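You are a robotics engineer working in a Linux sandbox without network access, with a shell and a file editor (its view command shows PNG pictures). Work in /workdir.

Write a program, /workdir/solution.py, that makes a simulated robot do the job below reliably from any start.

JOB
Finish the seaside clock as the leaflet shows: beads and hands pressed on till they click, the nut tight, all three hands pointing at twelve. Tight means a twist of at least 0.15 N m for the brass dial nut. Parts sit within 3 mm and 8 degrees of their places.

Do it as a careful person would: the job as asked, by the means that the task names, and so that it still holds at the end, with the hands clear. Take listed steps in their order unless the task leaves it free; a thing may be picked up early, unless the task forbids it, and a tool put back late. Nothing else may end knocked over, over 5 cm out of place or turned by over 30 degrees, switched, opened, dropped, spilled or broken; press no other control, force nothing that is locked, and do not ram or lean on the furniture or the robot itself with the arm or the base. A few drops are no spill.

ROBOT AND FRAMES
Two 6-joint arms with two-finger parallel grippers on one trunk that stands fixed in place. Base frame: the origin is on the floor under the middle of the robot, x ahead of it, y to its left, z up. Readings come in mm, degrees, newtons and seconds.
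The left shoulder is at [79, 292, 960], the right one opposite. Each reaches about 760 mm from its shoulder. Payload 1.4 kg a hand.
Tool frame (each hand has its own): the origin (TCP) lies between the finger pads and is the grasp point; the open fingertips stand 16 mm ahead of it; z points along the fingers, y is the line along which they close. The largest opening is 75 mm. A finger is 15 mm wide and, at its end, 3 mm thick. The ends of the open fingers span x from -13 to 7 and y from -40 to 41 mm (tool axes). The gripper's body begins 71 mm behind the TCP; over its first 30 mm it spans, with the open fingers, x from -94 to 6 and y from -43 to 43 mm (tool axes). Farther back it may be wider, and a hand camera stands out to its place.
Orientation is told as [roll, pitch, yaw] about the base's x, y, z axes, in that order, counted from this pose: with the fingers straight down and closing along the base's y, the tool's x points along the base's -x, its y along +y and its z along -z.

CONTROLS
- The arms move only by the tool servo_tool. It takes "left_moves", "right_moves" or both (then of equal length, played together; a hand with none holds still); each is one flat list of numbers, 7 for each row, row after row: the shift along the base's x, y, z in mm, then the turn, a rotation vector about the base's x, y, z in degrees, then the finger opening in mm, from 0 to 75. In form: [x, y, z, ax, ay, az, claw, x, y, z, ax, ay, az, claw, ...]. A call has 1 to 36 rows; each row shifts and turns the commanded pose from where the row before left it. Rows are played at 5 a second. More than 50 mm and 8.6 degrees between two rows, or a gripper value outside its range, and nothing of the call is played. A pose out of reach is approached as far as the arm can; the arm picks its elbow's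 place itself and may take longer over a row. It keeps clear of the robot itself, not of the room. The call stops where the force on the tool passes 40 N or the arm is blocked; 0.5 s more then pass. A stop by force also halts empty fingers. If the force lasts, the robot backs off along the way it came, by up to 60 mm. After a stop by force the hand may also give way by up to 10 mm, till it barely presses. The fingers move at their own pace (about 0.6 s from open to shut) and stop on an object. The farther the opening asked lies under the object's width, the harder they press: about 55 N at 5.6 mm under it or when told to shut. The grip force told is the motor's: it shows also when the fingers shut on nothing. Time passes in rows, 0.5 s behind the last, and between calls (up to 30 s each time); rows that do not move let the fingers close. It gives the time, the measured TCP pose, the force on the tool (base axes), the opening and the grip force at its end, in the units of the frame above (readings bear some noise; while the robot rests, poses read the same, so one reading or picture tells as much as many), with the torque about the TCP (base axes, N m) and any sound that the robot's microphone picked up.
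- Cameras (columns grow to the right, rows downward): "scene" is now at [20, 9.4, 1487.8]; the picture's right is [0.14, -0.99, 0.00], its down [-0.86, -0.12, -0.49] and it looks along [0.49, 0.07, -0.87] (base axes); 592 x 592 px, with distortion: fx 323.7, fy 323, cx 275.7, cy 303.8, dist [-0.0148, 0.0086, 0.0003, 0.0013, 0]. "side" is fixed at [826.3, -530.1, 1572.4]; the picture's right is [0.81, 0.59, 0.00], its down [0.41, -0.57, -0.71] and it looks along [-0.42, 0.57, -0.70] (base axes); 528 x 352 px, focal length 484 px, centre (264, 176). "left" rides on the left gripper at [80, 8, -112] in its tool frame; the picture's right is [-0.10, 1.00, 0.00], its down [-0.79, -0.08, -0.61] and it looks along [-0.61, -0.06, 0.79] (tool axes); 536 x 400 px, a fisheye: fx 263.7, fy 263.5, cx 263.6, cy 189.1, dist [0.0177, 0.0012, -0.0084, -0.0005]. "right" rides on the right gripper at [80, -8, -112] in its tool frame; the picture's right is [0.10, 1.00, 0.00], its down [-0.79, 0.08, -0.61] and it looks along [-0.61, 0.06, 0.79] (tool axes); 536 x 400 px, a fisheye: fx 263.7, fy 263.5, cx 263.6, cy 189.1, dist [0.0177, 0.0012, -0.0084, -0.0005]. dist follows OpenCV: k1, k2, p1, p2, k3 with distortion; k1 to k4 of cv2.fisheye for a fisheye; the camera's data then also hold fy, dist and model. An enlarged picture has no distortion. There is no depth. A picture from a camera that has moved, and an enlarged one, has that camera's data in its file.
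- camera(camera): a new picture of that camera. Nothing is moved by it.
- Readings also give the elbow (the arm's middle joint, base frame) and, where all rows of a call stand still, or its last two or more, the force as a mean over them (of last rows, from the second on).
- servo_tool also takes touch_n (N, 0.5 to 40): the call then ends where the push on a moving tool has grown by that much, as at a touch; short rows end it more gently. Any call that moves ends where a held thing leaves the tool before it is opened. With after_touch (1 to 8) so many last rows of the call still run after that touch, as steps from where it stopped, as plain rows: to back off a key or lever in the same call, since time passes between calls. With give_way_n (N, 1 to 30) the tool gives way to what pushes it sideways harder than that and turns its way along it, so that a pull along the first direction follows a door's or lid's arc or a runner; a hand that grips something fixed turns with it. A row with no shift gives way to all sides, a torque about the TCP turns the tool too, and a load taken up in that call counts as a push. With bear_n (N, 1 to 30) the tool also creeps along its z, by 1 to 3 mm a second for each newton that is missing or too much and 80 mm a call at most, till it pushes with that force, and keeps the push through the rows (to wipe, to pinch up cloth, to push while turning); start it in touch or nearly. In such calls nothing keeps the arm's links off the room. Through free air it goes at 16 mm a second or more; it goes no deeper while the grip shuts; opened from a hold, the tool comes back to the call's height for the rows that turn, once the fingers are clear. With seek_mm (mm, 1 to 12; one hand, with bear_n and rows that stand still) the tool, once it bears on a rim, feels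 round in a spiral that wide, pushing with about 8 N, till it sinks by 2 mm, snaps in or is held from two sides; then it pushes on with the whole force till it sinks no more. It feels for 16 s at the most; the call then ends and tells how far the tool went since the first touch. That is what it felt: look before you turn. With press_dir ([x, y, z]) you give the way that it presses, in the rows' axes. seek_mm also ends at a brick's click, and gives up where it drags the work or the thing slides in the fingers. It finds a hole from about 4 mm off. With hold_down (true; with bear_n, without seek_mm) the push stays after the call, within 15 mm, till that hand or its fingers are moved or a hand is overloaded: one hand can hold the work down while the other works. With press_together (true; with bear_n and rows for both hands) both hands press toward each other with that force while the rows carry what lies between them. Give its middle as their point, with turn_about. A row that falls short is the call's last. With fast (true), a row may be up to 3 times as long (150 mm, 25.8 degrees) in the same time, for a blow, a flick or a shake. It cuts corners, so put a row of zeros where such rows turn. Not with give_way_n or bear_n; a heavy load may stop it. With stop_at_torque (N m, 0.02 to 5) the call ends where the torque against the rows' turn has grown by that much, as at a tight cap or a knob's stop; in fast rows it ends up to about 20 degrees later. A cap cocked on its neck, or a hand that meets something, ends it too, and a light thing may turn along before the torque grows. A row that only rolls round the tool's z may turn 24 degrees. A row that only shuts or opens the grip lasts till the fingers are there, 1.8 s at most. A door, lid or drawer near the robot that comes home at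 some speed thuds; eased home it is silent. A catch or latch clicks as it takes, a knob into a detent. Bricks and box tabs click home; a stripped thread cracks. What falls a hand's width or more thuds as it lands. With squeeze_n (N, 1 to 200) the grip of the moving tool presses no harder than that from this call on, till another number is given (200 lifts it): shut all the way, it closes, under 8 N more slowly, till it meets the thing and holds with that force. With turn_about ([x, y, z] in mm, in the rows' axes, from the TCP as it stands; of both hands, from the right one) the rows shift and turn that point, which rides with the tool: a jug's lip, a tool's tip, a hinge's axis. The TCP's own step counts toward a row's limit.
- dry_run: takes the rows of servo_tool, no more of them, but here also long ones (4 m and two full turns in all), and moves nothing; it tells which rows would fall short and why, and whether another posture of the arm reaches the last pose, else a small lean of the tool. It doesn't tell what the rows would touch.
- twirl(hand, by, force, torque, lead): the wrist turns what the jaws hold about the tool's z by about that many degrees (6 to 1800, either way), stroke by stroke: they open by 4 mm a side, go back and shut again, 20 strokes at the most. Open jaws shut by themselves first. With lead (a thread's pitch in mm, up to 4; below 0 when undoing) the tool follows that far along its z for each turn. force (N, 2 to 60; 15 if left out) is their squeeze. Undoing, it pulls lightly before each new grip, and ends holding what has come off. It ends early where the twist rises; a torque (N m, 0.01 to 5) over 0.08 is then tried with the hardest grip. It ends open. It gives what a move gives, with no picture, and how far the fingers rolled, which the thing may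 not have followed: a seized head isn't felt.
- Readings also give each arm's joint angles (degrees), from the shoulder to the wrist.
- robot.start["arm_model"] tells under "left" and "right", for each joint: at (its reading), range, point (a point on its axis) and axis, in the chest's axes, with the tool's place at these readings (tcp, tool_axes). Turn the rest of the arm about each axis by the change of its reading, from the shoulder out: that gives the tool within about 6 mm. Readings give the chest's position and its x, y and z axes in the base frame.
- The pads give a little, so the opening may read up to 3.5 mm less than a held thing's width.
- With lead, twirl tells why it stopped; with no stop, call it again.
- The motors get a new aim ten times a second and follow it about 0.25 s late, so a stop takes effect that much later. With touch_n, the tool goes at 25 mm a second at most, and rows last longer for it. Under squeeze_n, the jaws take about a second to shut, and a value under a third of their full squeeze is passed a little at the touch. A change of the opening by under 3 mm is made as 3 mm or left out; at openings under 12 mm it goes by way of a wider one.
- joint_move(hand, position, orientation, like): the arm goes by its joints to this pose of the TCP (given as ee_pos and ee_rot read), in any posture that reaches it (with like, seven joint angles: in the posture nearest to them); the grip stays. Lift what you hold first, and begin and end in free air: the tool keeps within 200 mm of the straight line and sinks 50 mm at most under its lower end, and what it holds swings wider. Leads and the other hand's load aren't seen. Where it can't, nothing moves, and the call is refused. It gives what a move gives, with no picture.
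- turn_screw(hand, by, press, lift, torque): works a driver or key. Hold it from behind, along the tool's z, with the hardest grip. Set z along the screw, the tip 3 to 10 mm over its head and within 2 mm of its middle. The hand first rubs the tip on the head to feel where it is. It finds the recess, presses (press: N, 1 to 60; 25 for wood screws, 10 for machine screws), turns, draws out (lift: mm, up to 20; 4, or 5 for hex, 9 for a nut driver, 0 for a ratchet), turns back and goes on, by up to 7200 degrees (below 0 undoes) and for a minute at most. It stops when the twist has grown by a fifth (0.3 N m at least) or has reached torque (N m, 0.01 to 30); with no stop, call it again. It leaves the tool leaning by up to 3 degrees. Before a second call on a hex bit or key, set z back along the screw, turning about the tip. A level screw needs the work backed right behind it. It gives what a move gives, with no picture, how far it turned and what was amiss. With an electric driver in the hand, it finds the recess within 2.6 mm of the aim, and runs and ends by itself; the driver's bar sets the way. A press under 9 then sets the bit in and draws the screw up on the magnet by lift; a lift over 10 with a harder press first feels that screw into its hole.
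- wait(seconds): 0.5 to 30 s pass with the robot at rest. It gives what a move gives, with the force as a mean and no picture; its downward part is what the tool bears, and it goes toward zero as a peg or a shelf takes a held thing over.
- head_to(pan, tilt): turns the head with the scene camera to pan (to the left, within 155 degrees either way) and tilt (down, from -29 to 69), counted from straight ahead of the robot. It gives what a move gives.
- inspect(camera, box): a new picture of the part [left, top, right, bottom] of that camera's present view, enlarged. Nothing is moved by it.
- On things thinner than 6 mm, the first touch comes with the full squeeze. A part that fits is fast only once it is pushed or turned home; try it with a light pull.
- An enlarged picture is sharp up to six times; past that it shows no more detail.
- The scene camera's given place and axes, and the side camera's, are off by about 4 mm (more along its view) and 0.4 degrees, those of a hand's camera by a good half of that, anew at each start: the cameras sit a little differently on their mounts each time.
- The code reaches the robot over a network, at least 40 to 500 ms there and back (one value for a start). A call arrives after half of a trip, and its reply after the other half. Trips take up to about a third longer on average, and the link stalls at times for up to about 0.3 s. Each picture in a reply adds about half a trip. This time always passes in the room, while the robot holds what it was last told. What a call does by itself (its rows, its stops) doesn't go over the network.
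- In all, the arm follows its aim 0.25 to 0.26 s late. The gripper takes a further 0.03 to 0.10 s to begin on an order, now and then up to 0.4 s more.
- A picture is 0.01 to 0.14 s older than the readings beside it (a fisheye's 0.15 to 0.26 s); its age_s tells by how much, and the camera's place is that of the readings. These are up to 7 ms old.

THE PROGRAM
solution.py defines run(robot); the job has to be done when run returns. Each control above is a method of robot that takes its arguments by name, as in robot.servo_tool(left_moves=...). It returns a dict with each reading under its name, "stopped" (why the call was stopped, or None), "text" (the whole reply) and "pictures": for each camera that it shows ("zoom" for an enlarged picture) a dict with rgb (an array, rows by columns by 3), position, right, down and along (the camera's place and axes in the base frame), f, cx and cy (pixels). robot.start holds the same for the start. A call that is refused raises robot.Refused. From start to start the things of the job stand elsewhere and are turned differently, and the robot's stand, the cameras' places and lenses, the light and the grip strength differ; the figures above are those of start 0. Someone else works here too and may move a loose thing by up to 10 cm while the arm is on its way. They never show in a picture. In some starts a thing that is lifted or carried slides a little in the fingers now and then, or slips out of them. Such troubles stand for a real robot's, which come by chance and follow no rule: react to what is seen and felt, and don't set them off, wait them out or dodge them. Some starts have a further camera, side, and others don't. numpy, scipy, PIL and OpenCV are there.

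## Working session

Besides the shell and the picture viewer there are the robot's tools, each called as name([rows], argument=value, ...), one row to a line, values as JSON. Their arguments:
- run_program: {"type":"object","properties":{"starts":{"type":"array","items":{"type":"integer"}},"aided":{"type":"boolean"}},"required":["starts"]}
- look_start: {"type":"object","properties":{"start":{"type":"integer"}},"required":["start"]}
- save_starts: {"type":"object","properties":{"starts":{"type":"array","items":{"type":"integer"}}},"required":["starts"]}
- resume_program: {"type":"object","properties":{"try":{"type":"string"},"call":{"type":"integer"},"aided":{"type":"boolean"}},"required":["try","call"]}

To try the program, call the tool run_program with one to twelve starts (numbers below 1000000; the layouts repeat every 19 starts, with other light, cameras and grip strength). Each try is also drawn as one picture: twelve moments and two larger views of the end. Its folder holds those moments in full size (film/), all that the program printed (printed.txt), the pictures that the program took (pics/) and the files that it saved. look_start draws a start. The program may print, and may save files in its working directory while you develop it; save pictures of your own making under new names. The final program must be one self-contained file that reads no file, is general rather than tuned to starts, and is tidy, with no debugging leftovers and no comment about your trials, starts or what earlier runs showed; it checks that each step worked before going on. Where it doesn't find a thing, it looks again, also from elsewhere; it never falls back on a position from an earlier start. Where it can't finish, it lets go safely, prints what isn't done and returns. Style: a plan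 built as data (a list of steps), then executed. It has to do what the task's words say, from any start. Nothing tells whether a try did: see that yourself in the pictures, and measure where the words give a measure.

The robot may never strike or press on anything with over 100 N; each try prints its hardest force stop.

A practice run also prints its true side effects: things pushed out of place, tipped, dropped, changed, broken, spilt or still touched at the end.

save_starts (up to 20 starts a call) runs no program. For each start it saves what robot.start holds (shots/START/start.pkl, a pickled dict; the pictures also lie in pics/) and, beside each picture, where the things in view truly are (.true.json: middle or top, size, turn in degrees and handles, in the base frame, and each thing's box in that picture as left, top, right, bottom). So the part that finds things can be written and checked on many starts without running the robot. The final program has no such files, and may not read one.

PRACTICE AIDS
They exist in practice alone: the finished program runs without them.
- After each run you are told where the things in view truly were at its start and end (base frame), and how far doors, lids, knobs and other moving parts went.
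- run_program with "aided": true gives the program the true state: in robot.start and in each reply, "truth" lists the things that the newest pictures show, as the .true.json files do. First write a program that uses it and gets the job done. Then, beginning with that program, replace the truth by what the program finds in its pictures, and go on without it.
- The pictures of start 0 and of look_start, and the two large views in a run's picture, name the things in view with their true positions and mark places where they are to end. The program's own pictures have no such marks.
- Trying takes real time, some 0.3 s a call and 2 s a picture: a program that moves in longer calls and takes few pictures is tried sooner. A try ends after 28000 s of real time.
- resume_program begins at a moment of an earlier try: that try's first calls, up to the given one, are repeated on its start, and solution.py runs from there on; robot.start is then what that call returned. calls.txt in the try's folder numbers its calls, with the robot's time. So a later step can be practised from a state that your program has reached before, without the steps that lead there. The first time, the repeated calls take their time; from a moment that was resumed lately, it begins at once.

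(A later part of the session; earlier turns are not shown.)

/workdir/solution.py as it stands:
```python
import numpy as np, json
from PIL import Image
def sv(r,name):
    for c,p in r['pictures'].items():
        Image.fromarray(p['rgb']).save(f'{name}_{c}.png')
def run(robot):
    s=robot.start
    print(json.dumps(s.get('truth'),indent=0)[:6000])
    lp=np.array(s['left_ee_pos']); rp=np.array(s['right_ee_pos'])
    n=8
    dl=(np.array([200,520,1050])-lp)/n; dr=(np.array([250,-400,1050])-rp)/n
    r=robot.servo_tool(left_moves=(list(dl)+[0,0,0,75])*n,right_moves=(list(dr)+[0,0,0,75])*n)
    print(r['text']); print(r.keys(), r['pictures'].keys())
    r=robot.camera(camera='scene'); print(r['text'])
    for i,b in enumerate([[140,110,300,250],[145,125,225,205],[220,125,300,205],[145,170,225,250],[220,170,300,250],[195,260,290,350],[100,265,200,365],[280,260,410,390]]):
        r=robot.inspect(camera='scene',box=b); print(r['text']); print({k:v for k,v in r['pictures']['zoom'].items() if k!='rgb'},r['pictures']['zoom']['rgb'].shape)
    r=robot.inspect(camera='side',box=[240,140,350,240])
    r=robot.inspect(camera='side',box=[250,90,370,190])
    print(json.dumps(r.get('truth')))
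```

View /workdir/pics/a.png

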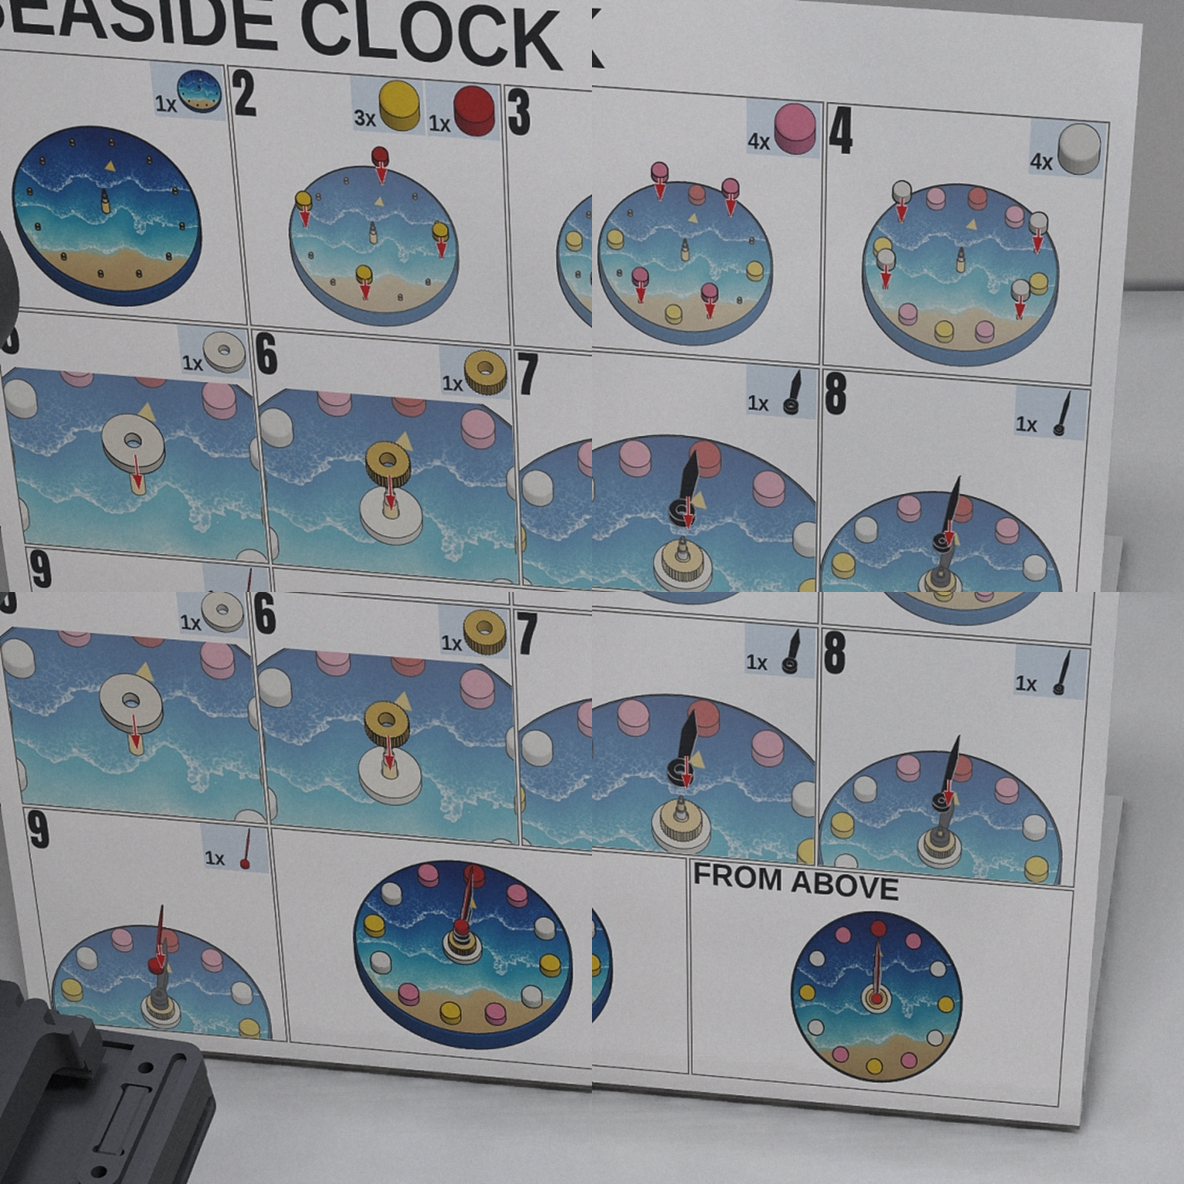

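View /workdir/pics/b.png

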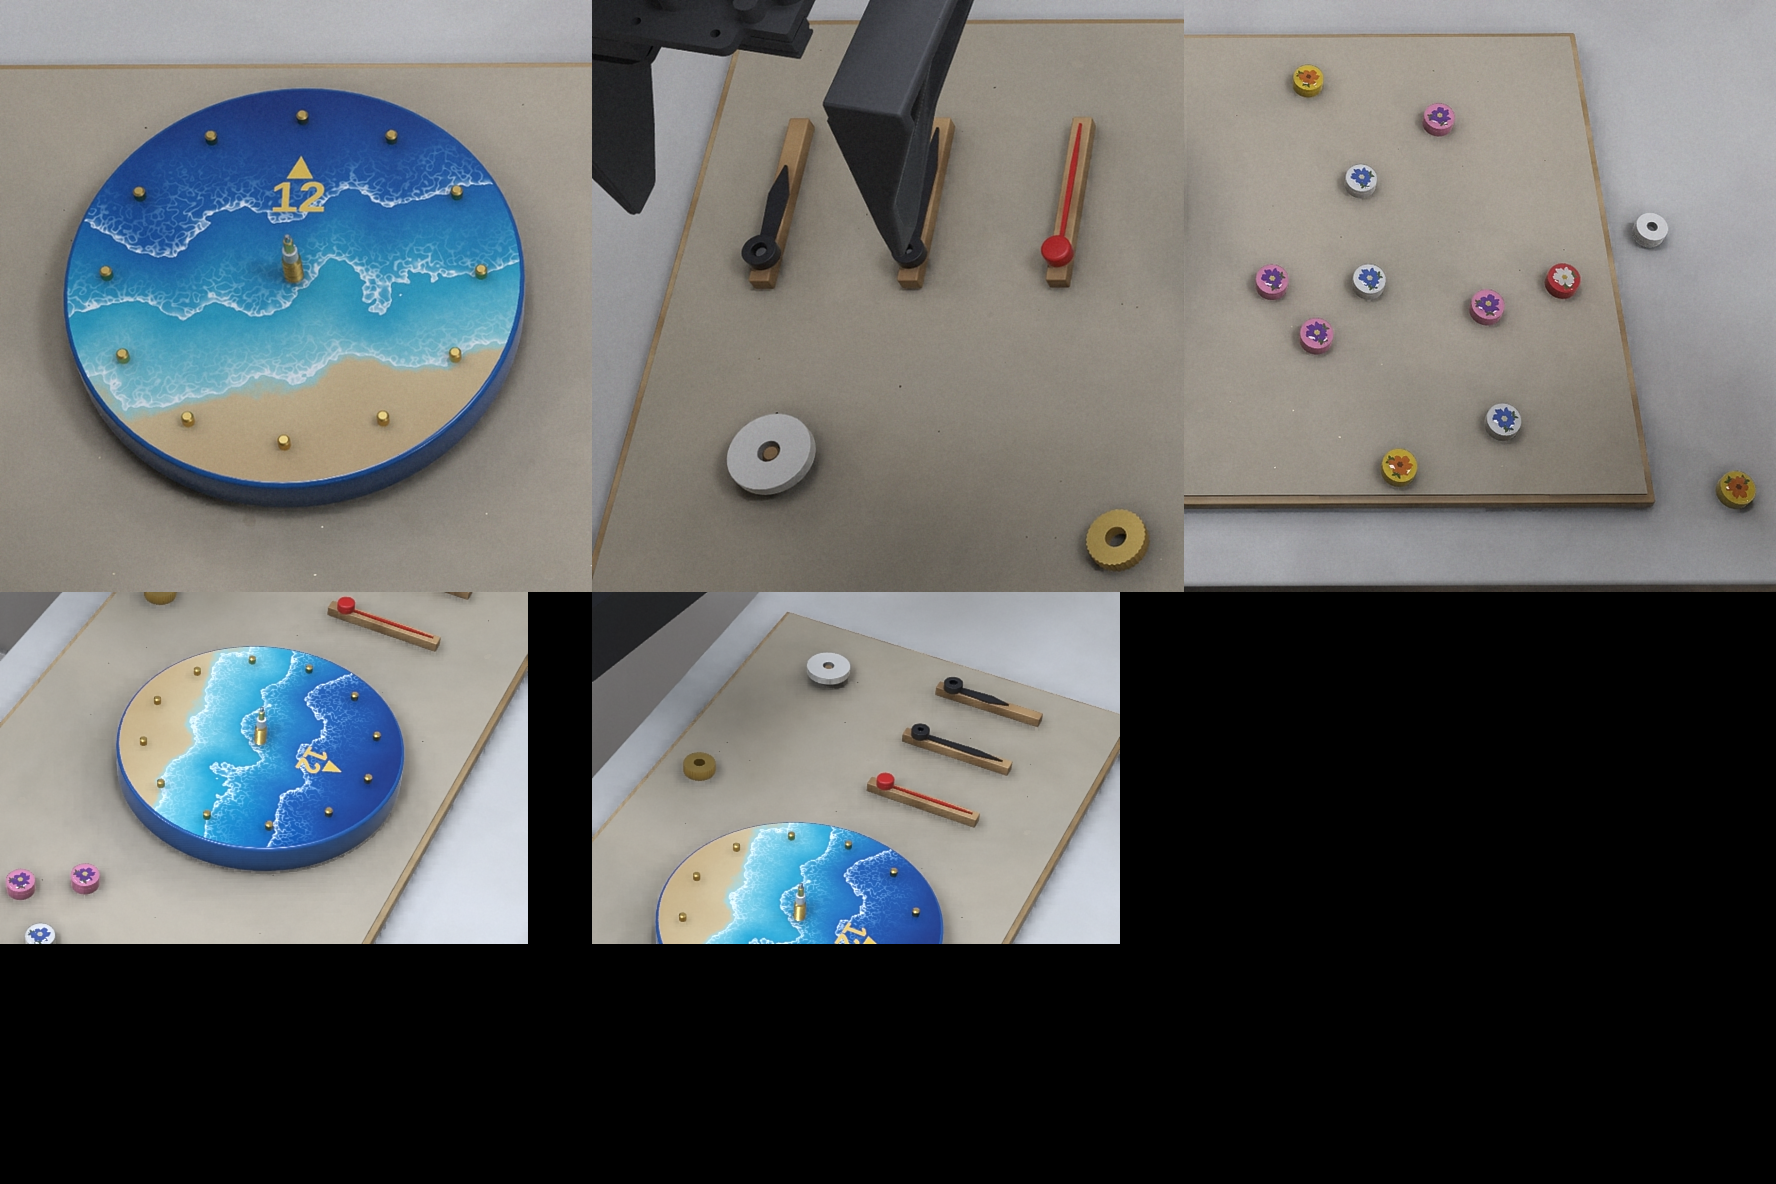

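```bash
cd /workdir; python3 - <<'E'
import json,glob,pickle
for i in range(19):
    th={}
    for f in glob.glob(f'shots/{i}/pics/*.true.json'):
        for t in json.load(open(f))['things']:
            th[(t['name'],tuple(t['centre']))]=t
    s=pickle.load(open(f'shots/{i}/start.pkl','rb'))
    print('==',i,len(th),s['left_ee_pos'],s['left_ee_rot'],s['right_ee_pos'],s['right_ee_rot'],s['head pan, tilt'],list(s['pictures']),s['chest position'])
    for (n,c),t in sorted(th.items()):
        if 'bead' not in n or t['tilt']!=0 or t['centre'][2]<752 or i<1:
            print('  ',n,c,t['yaw'],t['tilt'],t['foot_top_z'], {k:v for k,v in t.items() if k not in('name','centre','yaw','tilt','foot_top_z','box','size')})
E
```

```text
== 0 16 [271.0, 194.4, 1028.7] [-0.4, -0.1, 0.0] [294.9, -409.7, 970.1] [-0.5, 0.2, -0.2] [8.1, 60.6] ['scene', 'right', 'left', 'side'] [-0.1, -0.0, 960.0]
   brass dial nut (257.0, 253.0, 755.0) 163.0 0 [751.0, 759.0] {}
   hour hand (382.0, 444.0, 762.0) -82.0 0 [759.0, 765.0] {}
   minute hand (402.0, 381.0, 762.0) -82.0 0 [759.0, 765.0] {}
   pink flower bead (355.0, -27.0, 757.0) -65.0 0 [751.0, 762.0] {}
   pink flower bead (385.0, -119.0, 757.0) 171.0 0 [751.0, 762.0] {}
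   pink flower bead (385.0, 0.0, 757.0) -82.0 0 [751.0, 762.0] {}
   pink flower bead (505.0, -87.0, 757.0) -175.0 0 [751.0, 762.0] {}
   red flower bead (407.0, -160.0, 757.0) -82.0 0 [751.0, 762.0] {}
   white dial collar (273.0, 404.0, 761.0) -82.0 0 [758.0, 764.0] {}
   white flower bead (319.0, -129.0, 757.0) -80.0 0 [751.0, 762.0] {}
   white flower bead (392.0, -53.0, 757.0) -82.0 0 [751.0, 762.0] {}
   white flower bead (451.0, -212.0, 746.0) 70.0 180 [740.0, 751.0] {}
   white flower bead (456.0, -44.0, 757.0) -82.0 0 [751.0, 762.0] {}
   yellow flower bead (286.0, -76.0, 757.0) 147.0 0 [751.0, 762.0] {}
   yellow flower bead (302.0, -253.0, 746.0) 39.0 0 [740.0, 751.0] {}
   yellow flower bead (522.0, -8.0, 757.0) 152.0 0 [751.0, 762.0] {}
== 1 16 [268.5, 53.1, 974.1] [-0.1, -0.5, -0.2] [338.1, -202.1, 973.2] [0.5, -0.1, 0.1] [-3.1, 62.4] ['scene', 'right', 'left', 'side'] [0.0, 0.2, 960.1]
   brass dial nut (318.0, 199.0, 755.0) 89.0 0 [751.0, 759.0] {}
   hour hand (430.0, 283.0, 762.0) -85.0 0 [759.0, 765.0] {}
   minute hand (446.0, 219.0, 762.0) -85.0 0 [759.0, 765.0] {}
   white dial collar (318.0, 248.0, 761.0) -85.0 0 [758.0, 764.0] {}
== 2 16 [294.3, 156.2, 973.6] [-0.7, -0.4, -0.2] [268.1, -54.6, 1012.4] [-0.2, -0.4, 0.2] [8.6, 66.9] ['scene', 'right', 'left', 'side'] [0.1, 0.1, 960.0]
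   brass dial nut (240.0, 249.0, 755.0) 110.0 0 [751.0, 759.0] {}
   hour hand (411.0, 406.0, 762.0) -92.0 0 [759.0, 765.0] {}
   minute hand (419.0, 340.0, 762.0) -92.0 0 [759.0, 765.0] {}
   pink flower bead (185.0, 3.0, 746.0) -152.0 180 [740.0, 751.0] {}
   red flower bead (415.0, -274.0, 746.0) 156.0 0 [740.0, 751.0] {}
   white dial collar (296.0, 385.0, 761.0) -92.0 0 [758.0, 764.0] {}
== 3 16 [253.5, 103.7, 1007.7] [0.6, -0.1, -0.1] [295.6, -156.1, 972.7] [0.4, 0.0, -0.2] [3.3, 65.8] ['scene', 'right', 'left', 'side'] [0.1, 0.1, 959.8]
   brass dial nut (270.0, 265.0, 751.0) 25.0 53 [736.0, 766.0] {}
   hour hand (475.0, 340.0, 762.0) -100.0 0 [759.0, 765.0] {}
   minute hand (474.0, 274.0, 762.0) -100.0 0 [759.0, 765.0] {}
   pink flower bead (203.0, 26.0, 746.0) 137.0 180 [740.0, 751.0] {}
   white dial collar (359.0, 335.0, 761.0) -100.0 0 [758.0, 764.0] {}
   yellow flower bead (195.0, -106.0, 746.0) -93.0 0 [740.0, 751.0] {}
   yellow flower bead (218.0, -272.0, 749.0) -9.0 88 [736.0, 761.0] {}
== 4 16 [259.5, 89.5, 1013.5] [0.1, -0.4, 0.0] [294.5, -156.9, 973.1] [0.4, 0.0, -0.1] [3.0, 60.5] ['scene', 'right', 'left', 'side'] [0.1, -0.0, 960.0]
   brass dial nut (390.0, 274.0, 755.0) -84.0 0 [751.0, 759.0] {}
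   hour hand (546.0, 323.0, 762.0) -102.0 0 [759.0, 765.0] {}
   minute hand (543.0, 258.0, 762.0) -102.0 0 [759.0, 765.0] {}
   white dial collar (430.0, 323.0, 761.0) -102.0 0 [758.0, 764.0] {}
   white flower bead (409.0, -309.0, 746.0) -31.0 0 [740.0, 751.0] {}
== 5 16 [271.7, 35.3, 974.0] [-0.2, -0.5, -0.2] [223.2, -504.8, 972.6] [-0.6, 0.3, -0.1] [-8.6, 67.0] ['scene', 'right', 'left', 'side'] [-0.1, 0.0, 959.9]
   brass dial nut (388.0, 51.0, 755.0) 173.0 0 [751.0, 759.0] {}
   hour hand (565.0, 246.0, 762.0) -90.0 0 [759.0, 765.0] {}
   minute hand (575.0, 181.0, 762.0) -90.0 0 [759.0, 765.0] {}
   pink flower bead (366.0, -223.0, 746.0) 100.0 0 [740.0, 751.0] {}
   white dial collar (451.0, 222.0, 761.0) -90.0 0 [758.0, 764.0] {}
   white flower bead (598.0, -420.0, 746.0) 96.0 180 [740.0, 751.0] {}
   yellow flower bead (464.0, -436.0, 746.0) 108.0 0 [740.0, 751.0] {}
== 6 16 [264.1, 64.9, 973.9] [-0.5, 0.1, -0.2] [250.0, -479.8, 996.7] [-0.7, -0.1, -0.1] [-5.6, 52.2] ['scene', 'right', 'left', 'side'] [0.0, 0.0, 960.1]
   brass dial nut (345.0, 76.0, 755.0) -176.0 0 [751.0, 759.0] {}
   hour hand (530.0, 305.0, 762.0) -91.0 0 [759.0, 765.0] {}
   minute hand (539.0, 240.0, 762.0) -91.0 0 [759.0, 765.0] {}
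   red flower bead (445.0, -340.0, 746.0) -54.0 0 [740.0, 751.0] {}
   white dial collar (416.0, 283.0, 761.0) -91.0 0 [758.0, 764.0] {}
== 7 16 [273.2, 0.4, 977.6] [-1.2, -0.4, -0.2] [333.2, -359.2, 973.1] [0.5, 0.0, 0.5] [-17.0, 59.6] ['scene', 'right', 'left', 'side'] [-0.1, 0.1, 960.0]
   brass dial nut (396.0, 130.0, 755.0) -125.0 0 [751.0, 759.0] {}
   hour hand (530.0, 184.0, 762.0) -99.0 0 [759.0, 765.0] {}
   minute hand (530.0, 118.0, 762.0) -99.0 0 [759.0, 765.0] {}
   red flower bead (362.0, -474.0, 746.0) 136.0 0 [740.0, 751.0] {}
   white dial collar (414.0, 177.0, 761.0) -99.0 0 [758.0, 764.0] {}
== 8 16 [295.8, 153.2, 1025.0] [-0.5, 0.1, 0.0] [319.3, -99.4, 973.7] [-0.1, -0.5, 0.2] [9.8, 60.8] ['scene', 'right', 'left', 'side'] [0.1, -0.0, 960.1]
   brass dial nut (235.0, 298.0, 755.0) -56.0 0 [751.0, 759.0] {}
   hour hand (398.0, 395.0, 762.0) -80.0 0 [759.0, 765.0] {}
   minute hand (420.0, 333.0, 762.0) -80.0 0 [759.0, 765.0] {}
   white dial collar (291.0, 349.0, 761.0) -80.0 0 [758.0, 764.0] {}
   white flower bead (577.0, -234.0, 746.0) 151.0 0 [740.0, 751.0] {}
   yellow flower bead (292.0, -184.0, 746.0) 176.0 180 [740.0, 751.0] {}
   yellow flower bead (474.0, -274.0, 746.0) -42.0 0 [740.0, 751.0] {}
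== 9 16 [303.9, 131.6, 972.8] [0.1, 0.8, -0.2] [259.6, -469.3, 1000.3] [-0.3, -0.2, -0.2] [-2.7, 52.9] ['scene', 'right', 'left', 'side'] [0.1, 0.2, 960.0]
   brass dial nut (367.0, 163.0, 755.0) 133.0 0 [751.0, 759.0] {}
   hour hand (417.0, 338.0, 762.0) -78.0 0 [759.0, 765.0] {}
   minute hand (441.0, 276.0, 762.0) -78.0 0 [759.0, 765.0] {}
   red flower bead (529.0, -338.0, 746.0) 176.0 0 [740.0, 751.0] {}
   white dial collar (311.0, 289.0, 761.0) -78.0 0 [758.0, 764.0] {}
   white flower bead (568.0, -311.0, 746.0) -159.0 180 [740.0, 751.0] {}
   yellow flower bead (332.0, -201.0, 746.0) 131.0 0 [740.0, 751.0] {}
== 10 16 [318.4, 95.6, 974.2] [-0.7, 0.0, -0.2] [335.4, -206.3, 973.2] [0.4, 0.1, 0.0] [-2.4, 65.3] ['scene', 'right', 'left', 'side'] [0.2, 0.2, 960.0]
   brass dial nut (339.0, 212.0, 755.0) 7.0 0 [751.0, 759.0] {}
   hour hand (434.0, 297.0, 762.0) -91.0 0 [759.0, 765.0] {}
   minute hand (443.0, 232.0, 762.0) -91.0 0 [759.0, 765.0] {}
   red flower bead (346.0, -353.0, 746.0) 82.0 180 [740.0, 751.0] {}
   white dial collar (319.0, 275.0, 761.0) -91.0 0 [758.0, 764.0] {}
   white flower bead (404.0, -362.0, 746.0) 80.0 0 [740.0, 751.0] {}
   yellow flower bead (232.0, -179.0, 751.0) -123.0 46 [737.0, 764.0] {}
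== 11 16 [273.2, 16.1, 974.4] [-0.2, -0.4, -0.3] [306.8, -247.4, 973.4] [0.3, -0.1, -0.2] [-13.0, 62.6] ['scene', 'right', 'left', 'side'] [0.0, -0.0, 959.9]
   brass dial nut (326.0, 178.0, 755.0) -99.0 0 [751.0, 759.0] {}
   hour hand (513.0, 210.0, 762.0) -100.0 0 [759.0, 765.0] {}
   minute hand (511.0, 145.0, 762.0) -100.0 0 [759.0, 765.0] {}
   white dial collar (396.0, 206.0, 761.0) -100.0 0 [758.0, 764.0] {}
   white flower bead (407.0, -452.0, 746.0) 29.0 0 [740.0, 751.0] {}
   yellow flower bead (316.0, -435.0, 746.0) -153.0 0 [740.0, 751.0] {}
== 12 16 [293.1, 266.1, 973.2] [0.2, -0.4, 0.0] [299.9, -396.9, 970.9] [-0.4, 0.5, -0.1] [20.0, 63.5] ['scene', 'right', 'left', 'side'] [-0.2, -0.1, 960.0]
   brass dial nut (332.0, 292.0, 755.0) -83.0 0 [751.0, 759.0] {}
   hour hand (378.0, 475.0, 762.0) -81.0 0 [759.0, 765.0] {}
   minute hand (399.0, 413.0, 762.0) -81.0 0 [759.0, 765.0] {}
   red flower bead (453.0, -185.0, 746.0) 78.0 180 [740.0, 751.0] {}
   white dial collar (270.0, 432.0, 761.0) -81.0 0 [758.0, 764.0] {}
   white flower bead (394.0, -193.0, 746.0) 8.0 0 [740.0, 751.0] {}
   yellow flower bead (341.0, -207.0, 746.0) -24.0 0 [740.0, 751.0] {}
== 13 16 [303.8, 136.1, 974.1] [-0.5, -0.1, -0.2] [277.8, -442.1, 1026.5] [-0.7, 0.1, -0.1] [7.2, 62.0] ['scene', 'right', 'left', 'side'] [0.0, 0.2, 959.9]
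   brass dial nut (338.0, 215.0, 755.0) -121.0 0 [751.0, 759.0] {}
   hour hand (482.0, 409.0, 762.0) -85.0 0 [759.0, 765.0] {}
   minute hand (498.0, 345.0, 762.0) -85.0 0 [759.0, 765.0] {}
   red flower bead (444.0, -247.0, 746.0) 173.0 0 [740.0, 751.0] {}
   white dial collar (370.0, 373.0, 761.0) -85.0 0 [758.0, 764.0] {}
   white flower bead (594.0, -256.0, 746.0) 43.0 0 [740.0, 751.0] {}
== 14 16 [307.3, 129.5, 974.1] [-0.6, -0.2, -0.1] [263.7, -458.3, 1025.4] [-0.6, -0.1, -0.1] [1.1, 60.1] ['scene', 'right', 'left', 'side'] [-0.1, -0.1, 960.0]
   brass dial nut (403.0, 267.0, 755.0) 49.0 0 [751.0, 759.0] {}
   hour hand (500.0, 347.0, 762.0) -96.0 0 [759.0, 765.0] {}
   minute hand (504.0, 282.0, 762.0) -96.0 0 [759.0, 765.0] {}
   red flower bead (390.0, -294.0, 746.0) 0.0 0 [740.0, 751.0] {}
   white dial collar (384.0, 335.0, 761.0) -96.0 0 [758.0, 764.0] {}
   white flower bead (494.0, -333.0, 746.0) 69.0 0 [740.0, 751.0] {}
== 15 16 [269.3, 49.3, 973.9] [-0.1, -0.5, -0.2] [341.6, -196.1, 973.1] [0.4, 0.1, 0.1] [-7.6, 65.9] ['scene', 'right', 'left', 'side'] [0.2, 0.1, 960.1]
   brass dial nut (229.0, 210.0, 755.0) -40.0 0 [751.0, 759.0] {}
   hour hand (416.0, 264.0, 762.0) -94.0 0 [759.0, 765.0] {}
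   minute hand (421.0, 198.0, 762.0) -94.0 0 [759.0, 765.0] {}
   white dial collar (300.0, 247.0, 761.0) -94.0 0 [758.0, 764.0] {}
   white flower bead (328.0, -378.0, 746.0) -59.0 0 [740.0, 751.0] {}
== 16 16 [256.6, 89.4, 1027.0] [-0.5, 0.1, -0.3] [296.6, -154.0, 973.7] [0.6, -0.2, -0.2] [0.1, 67.0] ['scene', 'right', 'left', 'side'] [0.1, -0.1, 959.9]
   brass dial nut (217.0, 278.0, 755.0) 102.0 0 [751.0, 759.0] {}
   hour hand (374.0, 350.0, 762.0) -87.0 0 [759.0, 765.0] {}
   minute hand (388.0, 285.0, 762.0) -87.0 0 [759.0, 765.0] {}
   red flower bead (369.0, -302.0, 746.0) 61.0 0 [740.0, 751.0] {}
   white dial collar (261.0, 319.0, 761.0) -87.0 0 [758.0, 764.0] {}
== 17 16 [340.2, 200.7, 973.0] [0.4, -0.1, -0.2] [270.5, -453.6, 971.2] [-0.5, 0.1, -0.3] [8.0, 56.5] ['scene', 'right', 'left', 'side'] [0.1, -0.2, 960.0]
   brass dial nut (368.0, 237.0, 755.0) -2.0 0 [751.0, 759.0] {}
   hour hand (490.0, 378.0, 762.0) -85.0 0 [759.0, 765.0] {}
   minute hand (506.0, 314.0, 762.0) -85.0 0 [759.0, 765.0] {}
   pink flower bead (333.0, -74.0, 746.0) 103.0 0 [740.0, 751.0] {}
   white dial collar (379.0, 342.0, 761.0) -85.0 0 [758.0, 764.0] {}
   white flower bead (578.0, -277.0, 746.0) 87.0 0 [740.0, 751.0] {}
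   yellow flower bead (476.0, -302.0, 746.0) -152.0 0 [740.0, 751.0] {}
== 18 16 [302.1, 142.3, 1010.0] [0.1, -0.2, -0.3] [272.0, -454.4, 971.4] [-0.7, 0.1, -0.1] [1.8, 48.9] ['scene', 'right', 'left', 'side'] [0.2, 0.0, 959.9]
   brass dial nut (451.0, 293.0, 755.0) -26.0 0 [751.0, 759.0] {}
   hour hand (533.0, 380.0, 762.0) -87.0 0 [759.0, 765.0] {}
   minute hand (548.0, 315.0, 762.0) -87.0 0 [759.0, 765.0] {}
   white dial collar (421.0, 348.0, 761.0) -87.0 0 [758.0, 764.0] {}
   white flower bead (618.0, -292.0, 746.0) 60.0 0 [740.0, 751.0] {}
   yellow flower bead (423.0, -293.0, 746.0) -106.0 0 [740.0, 751.0] {}
```

View /workdir/pics/sheet6.png

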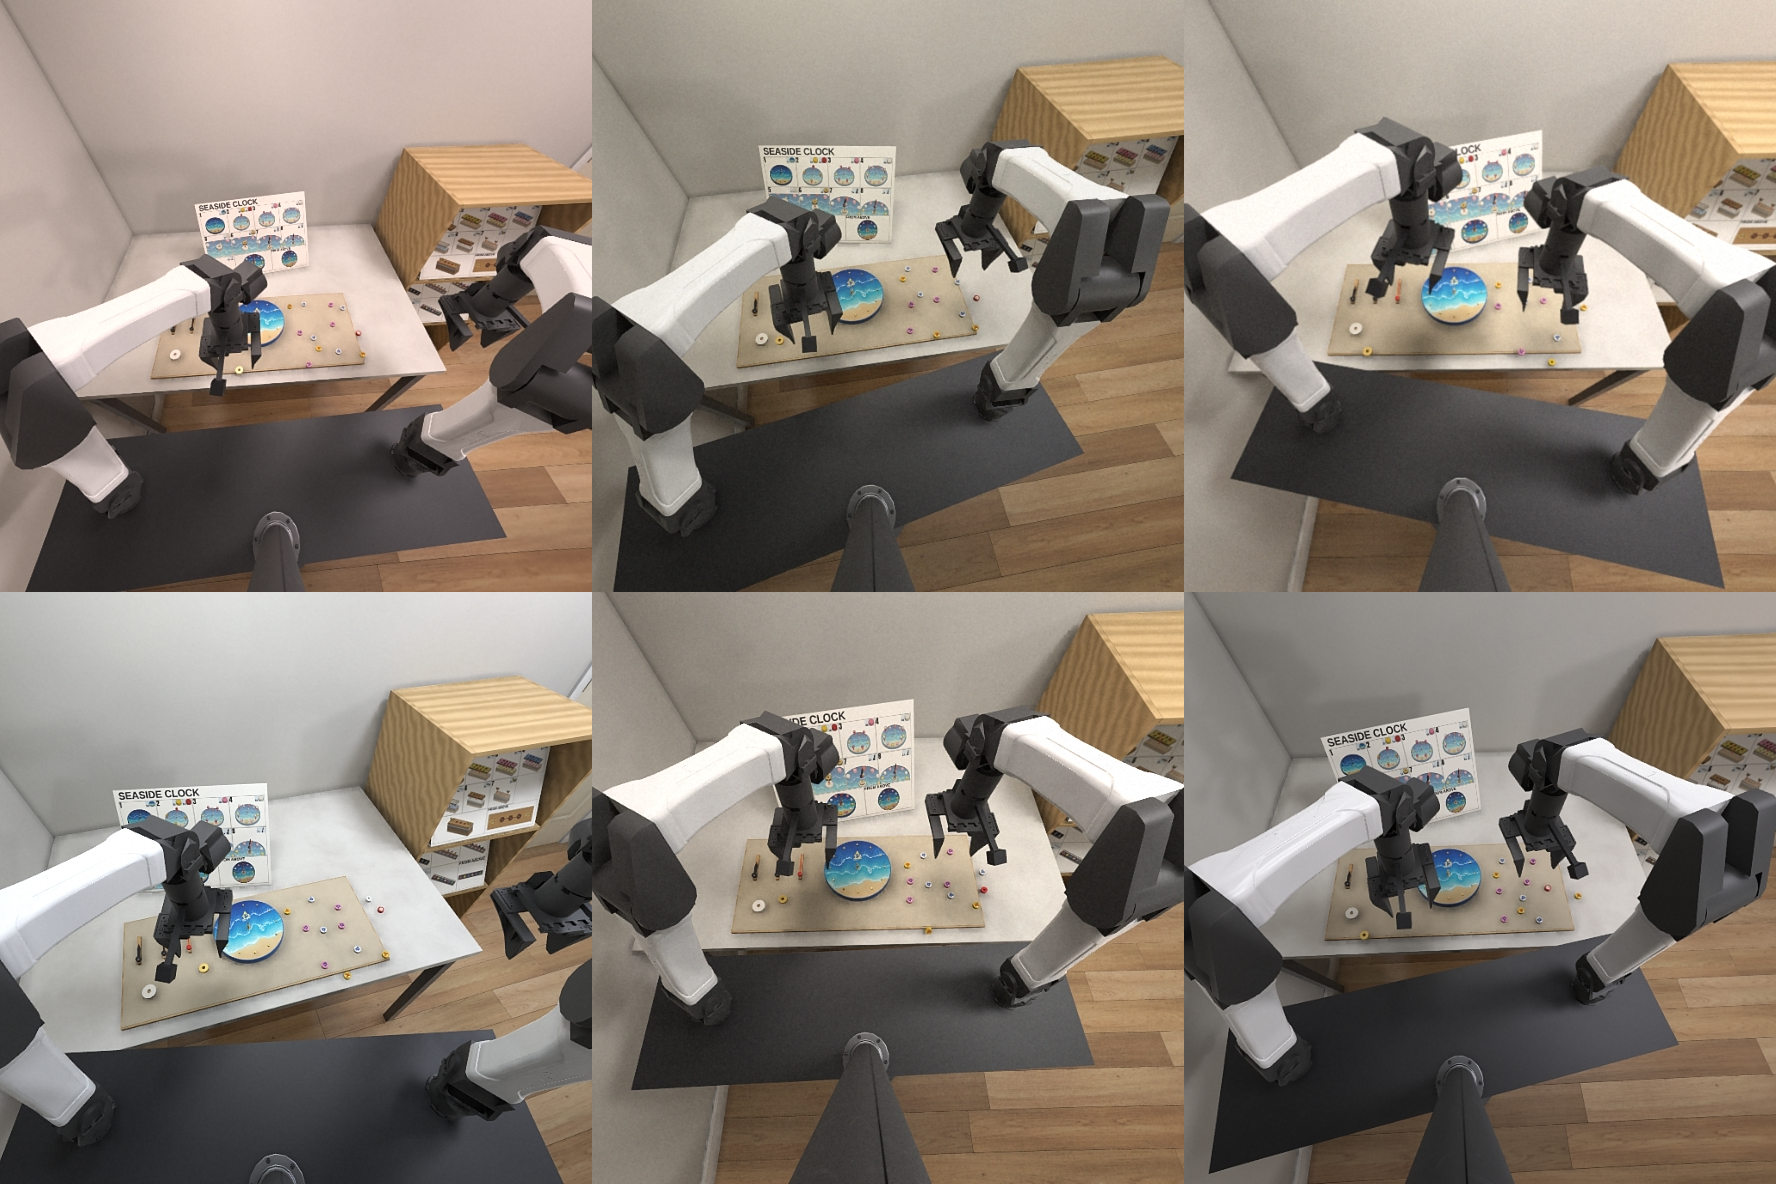

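```bash
cd /workdir; cat > dev.py <<'E'
import json,pickle,glob,os
import numpy as np, cv2
from PIL import Image
from scipy.spatial.transform import Rotation as Rot
def load(p):
    d=json.load(open(p+'.json'))
    for k in ('position','right','down','along','dist'):
        if k in d: d[k]=np.array(d[k],float)
    d['rgb']=np.array(Image.open(p+'.png').convert('RGB'))
    return d
def ray(d,u,v):
    r=(u-d['cx'])/d['f']*d['right']+(v-d['cy'])/d['f']*d['down']+d['along']
    return r/np.linalg.norm(r)
def onz(d,u,v,z):
    r=ray(d,u,v); return d['position']+r*(z-d['position'][2])/r[2]
def tri(obs):
    A=np.zeros((3,3));b=np.zeros(3)
    for d,u,v in obs:
        r=ray(d,u,v);P=np.eye(3)-np.outer(r,r);A+=P;b+=P@d['position']
    return np.linalg.solve(A,b)
E
python3 - <<'E'
from dev import *
a=load('runs/002_start0/pics/008_zoom'); b=load('runs/002_start0/pics/011_zoom')
pa=[(302,114),(391,134),(457,189),(481,269),(455,352),(383,416),(283,440),(187,416),(121,353),(105,270),(139,191),(210,135)]
pb=[(368,776),(328,810),(268,823),(206,813),(160,781),(143,739),(157,698),(197,670),(252,658),(309,666),(354,693),(376,734)]
P=np.array([tri([(a,*p),(b,q[0],q[1]-592)]) for p,q in zip(pa,pb)])
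print(P.round(1)); c=P.mean(0); print(c,np.linalg.norm(P-c,axis=1).round(1))
print(tri([(a,288,236),(b,262,709-592)]), tri([(a,293,282),(b,261,742-592)]))
print([np.linalg.norm(onz(a,u,v,c[2]-6)-c) for u,v in [(65,285),(525,275),(300,89),(280,487)]])
s=pickle.load(open('shots/0/start.pkl','rb'))
m=s['arm_model']['left']
def fk(m,q):
    R=np.eye(3);t=np.zeros(3);pts=[]
    for a,p,q0,qq in zip(m['axis'],m['point'],m['at'],q):
        a=np.array(a);p=np.array(p)
        pts.append((R@p+t,R@a))
        if not a.any(): continue
        Rj=Rot.from_rotvec(a/np.linalg.norm(a)*np.radians(qq-q0)).as_matrix()
        t=t+R@(p-Rj@p);R=R@Rj
    return R@m['tcp']+t,R@np.array(m['tool_axes']).T,pts
for i in (0,1,5):
  s=pickle.load(open(f'shots/{i}/start.pkl','rb'))
  for h in ('left','right'):
    p,R,pts=fk(s['arm_model'][h],[0,0,0,90,90,90,0])
    print(h,p.round(1),R.round(3).tolist(),[(x.round(1).tolist(),y.round(2).tolist()) for x,y in pts] if i==0 else '')
E
```

```text
[[489.7 162.6 775.1]
 [484.7 122.9 774.9]
 [460.7  90.6 775.9]
 [424.2  75.  775.3]
 [384.7  79.7 775.9]
 [353.  103.6 775.8]
 [337.4 140.5 775.8]
 [342.6 179.9 774.9]
 [366.3 212.2 775. ]
 [402.7 227.8 775.5]
 [441.9 222.8 775.6]
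 [473.8 199.3 774.6]]
[413.46408243 151.40554895 775.36699612] [77.  76.8 77.  77.2 77.3 77.1 76.9 76.4 77.  77.2 76.9 77. ]
[414.01615704 151.16911583 801.15160562] [412.72617598 152.82647002 767.62417973]
[np.float64(94.83289193387601), np.float64(94.3789236113247), np.float64(94.86633450003161), np.float64(93.46379756738074)]
left [281.  300.   83.7] [[-1.0, 0.0, -0.0], [0.0, 1.0, -0.0], [0.0, -0.0, -1.0]] [([60.0, 300.0, -40.9], [0.0, 0.0, -1.0]), ([80.0, 300.0, 0.0], [0.0, 1.0, 0.0]), ([80.0, 300.0, 0.0], [0.0, 0.0, 0.0]), ([80.0, 299.9, 264.0], [0.0, 1.0, 0.0]), ([325.0, 300.0, 324.0], [0.0, 1.0, 0.0]), ([364.5, 300.0, 250.0], [1.0, -0.0, -0.0]), ([325.0, 300.0, 214.7], [0.0, 0.0, 1.0])]
right [ 281.  -300.    83.7] [[-1.0, 0.0, -0.0], [-0.0, 1.0, -0.0], [0.0, -0.0, -1.0]] [([60.0, -300.0, -40.9], [0.0, 0.0, 1.0]), ([80.0, -300.0, 0.0], [-0.0, 1.0, 0.0]), ([80.0, -300.0, 0.0], [0.0, 0.0, 0.0]), ([80.1, -300.0, 264.0], [-0.0, 1.0, 0.0]), ([325.0, -299.9, 324.0], [-0.0, 1.0, 0.0]), ([364.5, -300.0, 250.0], [-1.0, -0.0, 0.0]), ([325.0, -300.0, 214.7], [-0.0, -0.0, -1.0])]
left [281.  300.   83.7] [[-1.0, -0.0, 0.0], [-0.0, 1.0, 0.0], [-0.0, 0.0, -1.0]] 
right [ 281.  -300.    83.6] [[-1.0, 0.0, -0.0], [0.0, 1.0, -0.0], [0.0, -0.0, -1.0]] 
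left [280.9 300.   83.7] [[-1.0, 0.0, 0.0], [0.0, 1.0, 0.0], [-0.0, -0.0, -1.0]] 
right [ 281.  -300.    83.8] [[-1.0, -0.0, -0.0], [-0.0, 1.0, -0.0], [0.0, -0.0, -1.0]] 
```

```bash
cd /workdir; cat >> dev.py <<'E'
def things(i):
    th={}
    for f in glob.glob(f'shots/{i}/pics/*.true.json'):
        for t in json.load(open(f))['things']:
            th[(t['name'],tuple(t['centre']))]=t
    return list(th.values())
def start(i): return pickle.load(open(f'shots/{i}/start.pkl','rb'))
def R2(a):
    a=np.radians(a);return np.array([[np.cos(a),-np.sin(a)],[np.sin(a),np.cos(a)]])
E
python3 - <<'E'
from dev import *
def frame(i):
    t={x['name']:x for x in things(i)}
    a=t['hour hand']['yaw']+90
    return np.array(t['minute hand']['centre'][:2]),a,t
o,a,t=frame(0)
dl=R2(-a)@(np.array([413.5,151.4])-o)
L=np.array([60,300]);Rr=np.array([60,-300])
for i in range(19):
    o,a,t=frame(i)
    d=o+R2(a)@dl
    loc=lambda n:(R2(-a)@(np.array(t[n]['centre'][:2])-d)).round(0)
    dist=lambda p,b:int(np.linalg.norm(np.array(p[:2])-b))
    B=[x['centre'] for x in things(i) if 'bead' in x['name']]
    bl=np.array([R2(-a)@(np.array(b[:2])-d) for b in B])
    print(i,d.round(0),a,'dialL/R',dist(d,L),dist(d,Rr),'collar',loc('white dial collar'),'hour',loc('hour hand'),dist(t['hour hand']['centre'],L),'nut',loc('brass dial nut'),'beadsL',min(dist(b,L) for b in B),max(dist(b,L) for b in B),'R',min(dist(b,Rr) for b in B),max(dist(b,Rr) for b in B),bl.min(0).round(),bl.max(0).round(), 'minsep',int(min(np.linalg.norm(p-q) for k,p in enumerate(bl) for q in bl[:k])))
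E
```

```text
0 [414. 151.] 8.0 dialL/R 383 573 collar [-104.  270.] hour [ 10. 294.] 352 nut [-141.  122.] beadsL 438 644 R 246 546 [-167. -385.] [  85. -146.] minsep 40
1 [445. -11.] 5.0 dialL/R 495 481 collar [-104.  269.] hour [ 10. 294.] 370 nut [-109.  220.] beadsL 447 757 R 256 469 [-170. -322.] [ 48. -63.] minsep 39
2 [390. 112.] -2.0 dialL/R 380 528 collar [-104.  270.] hour [ 10. 295.] 366 nut [-155.  132.] beadsL 322 674 R 200 461 [-202. -385.] [  53. -116.] minsep 38
3 [414.  52.] -10.0 dialL/R 432 499 collar [-103.  269.] hour [ 10. 294.] 416 nut [-179.  185.] beadsL 309 637 R 160 399 [-203. -353.] [ 49. -62.] minsep 46
4 [475.  38.] -12.0 dialL/R 490 535 collar [-103.  269.] hour [ 10. 293.] 486 nut [-132.  213.] beadsL 449 701 R 199 491 [-161. -354.] [  83. -122.] minsep 47
5 [554. -48.] 0.0 dialL/R 604 554 collar [-103.  270.] hour [ 11. 294.] 507 nut [-166.   99.] beadsL 605 898 R 315 561 [-188. -388.] [  65. -132.] minsep 36
6 [514.  11.] -1.0 dialL/R 538 550 collar [-103.  270.] hour [ 10. 294.] 470 nut [-171.   62.] beadsL 524 782 R 300 550 [-171. -353.] [  72. -124.] minsep 41
7 [ 474. -105.] -9.0 dialL/R 579 457 collar [-103.  269.] hour [ 10. 294.] 484 nut [-114.  220.] beadsL 589 830 R 221 464 [-160. -382.] [  81. -150.] minsep 43
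8 [440. 104.] 10.0 dialL/R 427 554 collar [-104.  267.] hour [ 10. 294.] 351 nut [-168.  227.] beadsL 471 743 R 259 523 [-195. -378.] [  77. -128.] minsep 52
9 [468.  48.] 12.0 dialL/R 480 536 collar [-104.  269.] hour [ 10. 295.] 359 nut [-75. 134.] beadsL 536 794 R 289 534 [-185. -390.] [  60. -120.] minsep 47
10 [418.   3.] -1.0 dialL/R 465 469 collar [-104.  270.] hour [ 10. 294.] 374 nut [-83. 207.] beadsL 508 746 R 210 415 [-183. -366.] [  58. -142.] minsep 35
11 [451. -77.] -10.0 dialL/R 543 450 collar [-103.  269.] hour [ 11. 293.] 461 nut [-167.  229.] beadsL 550 828 R 204 417 [-146. -377.] [  53. -144.] minsep 41
12 [415. 184.] 9.0 dialL/R 373 599 collar [-104.  268.] hour [ 10. 293.] 362 nut [-65. 120.] beadsL 399 624 R 295 572 [-165. -374.] [  81. -142.] minsep 35
13 [497. 115.] 5.0 dialL/R 474 603 collar [-105.  268.] hour [ 10. 294.] 435 nut [-150.  113.] beadsL 485 770 R 323 622 [-151. -378.] [ 107. -146.] minsep 39
14 [460.  56.] -6.0 dialL/R 467 535 collar [-104.  269.] hour [ 10. 293.] 442 nut [-78. 203.] beadsL 431 767 R 219 515 [-148. -384.] [  83. -107.] minsep 55
15 [385. -29.] -4.0 dialL/R 462 422 collar [-104.  269.] hour [ 11. 294.] 357 nut [-172.  228.] beadsL 514 729 R 171 406 [-143. -352.] [  89. -146.] minsep 39
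16 [379.  55.] 3.0 dialL/R 402 477 collar [-104.  270.] hour [ 10. 295.] 317 nut [-151.  231.] beadsL 367 676 R 176 389 [-161. -356.] [ 43. -73.] minsep 51
17 [505.  84.] 5.0 dialL/R 495 588 collar [-104.  268.] hour [ 10. 294.] 437 nut [-124.  164.] beadsL 463 775 R 343 572 [-186. -382.] [  86. -142.] minsep 38
18 [539.  85.] 3.0 dialL/R 525 615 collar [-105.  269.] hour [  9. 295.] 479 nut [-77. 212.] beadsL 527 813 R 363 596 [-136. -381.] [  59. -123.] minsep 43
```

```bash
cd /workdir; cat > base0.py <<'E'
import numpy as np, json, pickle
from scipy.spatial.transform import Rotation as Rot
R0=np.diag([-1.,1,-1])
def rot(v): return Rot.from_rotvec(np.radians(v)).as_matrix()
def vec(R): return np.degrees(Rot.from_matrix(R).as_rotvec())
def ori(yaw,tilt): return rot([0,0,yaw])@rot([0,-tilt,0])@R0
BASE={'left':np.array([60,300.]),'right':np.array([60,-300.])}
def head(h,p): d=np.array(p[:2])-BASE[h]; return np.degrees(np.arctan2(d[1],d[0]))
class B:
    def __init__(s,robot):
        s.robot=robot; s.r=robot.start; s.grip={h:s.r[h+'_grip_width'] for h in BASE}; s.log=[]
    def pose(s,h):
        return np.array(s.r[h+'_ee_pos']),Rot.from_euler('xyz',s.r[h+'_ee_rot'],degrees=True).as_matrix()@R0
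    def show(s,h,tag=''):
        r=s.r
        print(tag,r['time_s'],r[h+'_ee_pos'],r[h+'_ee_rot'],'F',r[h+'_force'],'T',r[h+'_wrist_torque'],'g',r[h+'_grip_width'],r[h+'_grasp_force'],'q',r[h+'_joint angles'],r['stopped'],[ (k,v) for k,v in r.items() if not any(x in k for x in ('_ee_','_force','torque','grip_w','joint','elbow','chest','head pan','time_s','stopped','text','pictures','truth'))])
    def rows(s,h,rows,**k):
        s.r=s.robot.servo_tool(**{h+'_moves':[float(x) for r in rows for x in r]},**k)
        s.log.append({k:v for k,v in s.r.items() if k!='pictures'})
        return s.r
    def step(s,h,d,w=(0,0,0),grip=None,n=None,still=0,**k):
        if grip is not None: s.grip[h]=grip
        d=np.array(d,float);w=np.array(w,float)
        n=n or int(max(1,np.ceil(np.linalg.norm(d)/30),np.ceil(np.linalg.norm(w)/7)))
        return s.rows(h,[[*(d/n),*(w/n),min(75,s.grip[h])]]*n+[[0]*6+[min(75,s.grip[h])]]*still,**k)
    def go(s,h,p,R,grip=None,it=2,**k):
        for i in range(it):
            p0,Ra=s.pose(h)
            s.step(h,np.array(p)-p0,vec(R@Ra.T),grip,**k)
            p0,Ra=s.pose(h)
            print('   err',(np.array(p)-p0).round(1),vec(R@Ra.T).round(1))
    def cam(s,c): return s.robot.camera(camera=c)['pictures'][c]
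    def zoom(s,c,b): return s.robot.inspect(camera=c,box=[int(x) for x in b])['pictures']['zoom']
E
cat base0.py > solution.py; cat >> solution.py <<'E'
def run(robot):
    b=B(robot); h='left'
    D=np.array([413.5,151.4,769])
    y=head(h,D)
    b.go(h,D+[0,0,110],ori(y,0),it=3); b.show(h,'A')
    b.cam(h); b.zoom(h,[134,0,402,200])
    for i in range(3):
        b.step(h,[0,0,0]); b.show(h,'zero')
    for d in ([1,0,0],[-1,0,0],[0,1,0],[0,-1,0],[0,0,1],[0,0,-1]):
        for i in range(8):
            b.step(h,np.array(d)*1.5); b.show(h,str(d))
    b.go(h,D+[0,0,70],ori(y,25),grip=18,it=3); b.show(h,'B')
    b.cam(h); b.zoom(h,[134,0,402,200]); b.zoom(h,[200,120,330,218])
    P=D+77*np.array([np.cos(np.radians(8)),np.sin(np.radians(8)),0])
    P=D+77*np.array([np.cos(np.radians(188)),np.sin(np.radians(188)),0])
    b.go(h,P+[0,0,45],ori(y,25),grip=18,it=2); b.show(h,'C')
    b.cam(h); b.zoom(h,[134,50,402,250])
    b.go(h,[400,60,900],ori(0,25),grip=18,it=1)
    b.go('right',[330,-100,900],ori(90,40),grip=0,it=2); b.show('right')
    b.cam('right');b.zoom('right',[134,0,402,200]); b.cam('scene'); b.cam('side')
    b.zoom('scene',[230,220,370,360]); b.zoom('side',[160,60,340,200])
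E
```

```text
(no output)
```

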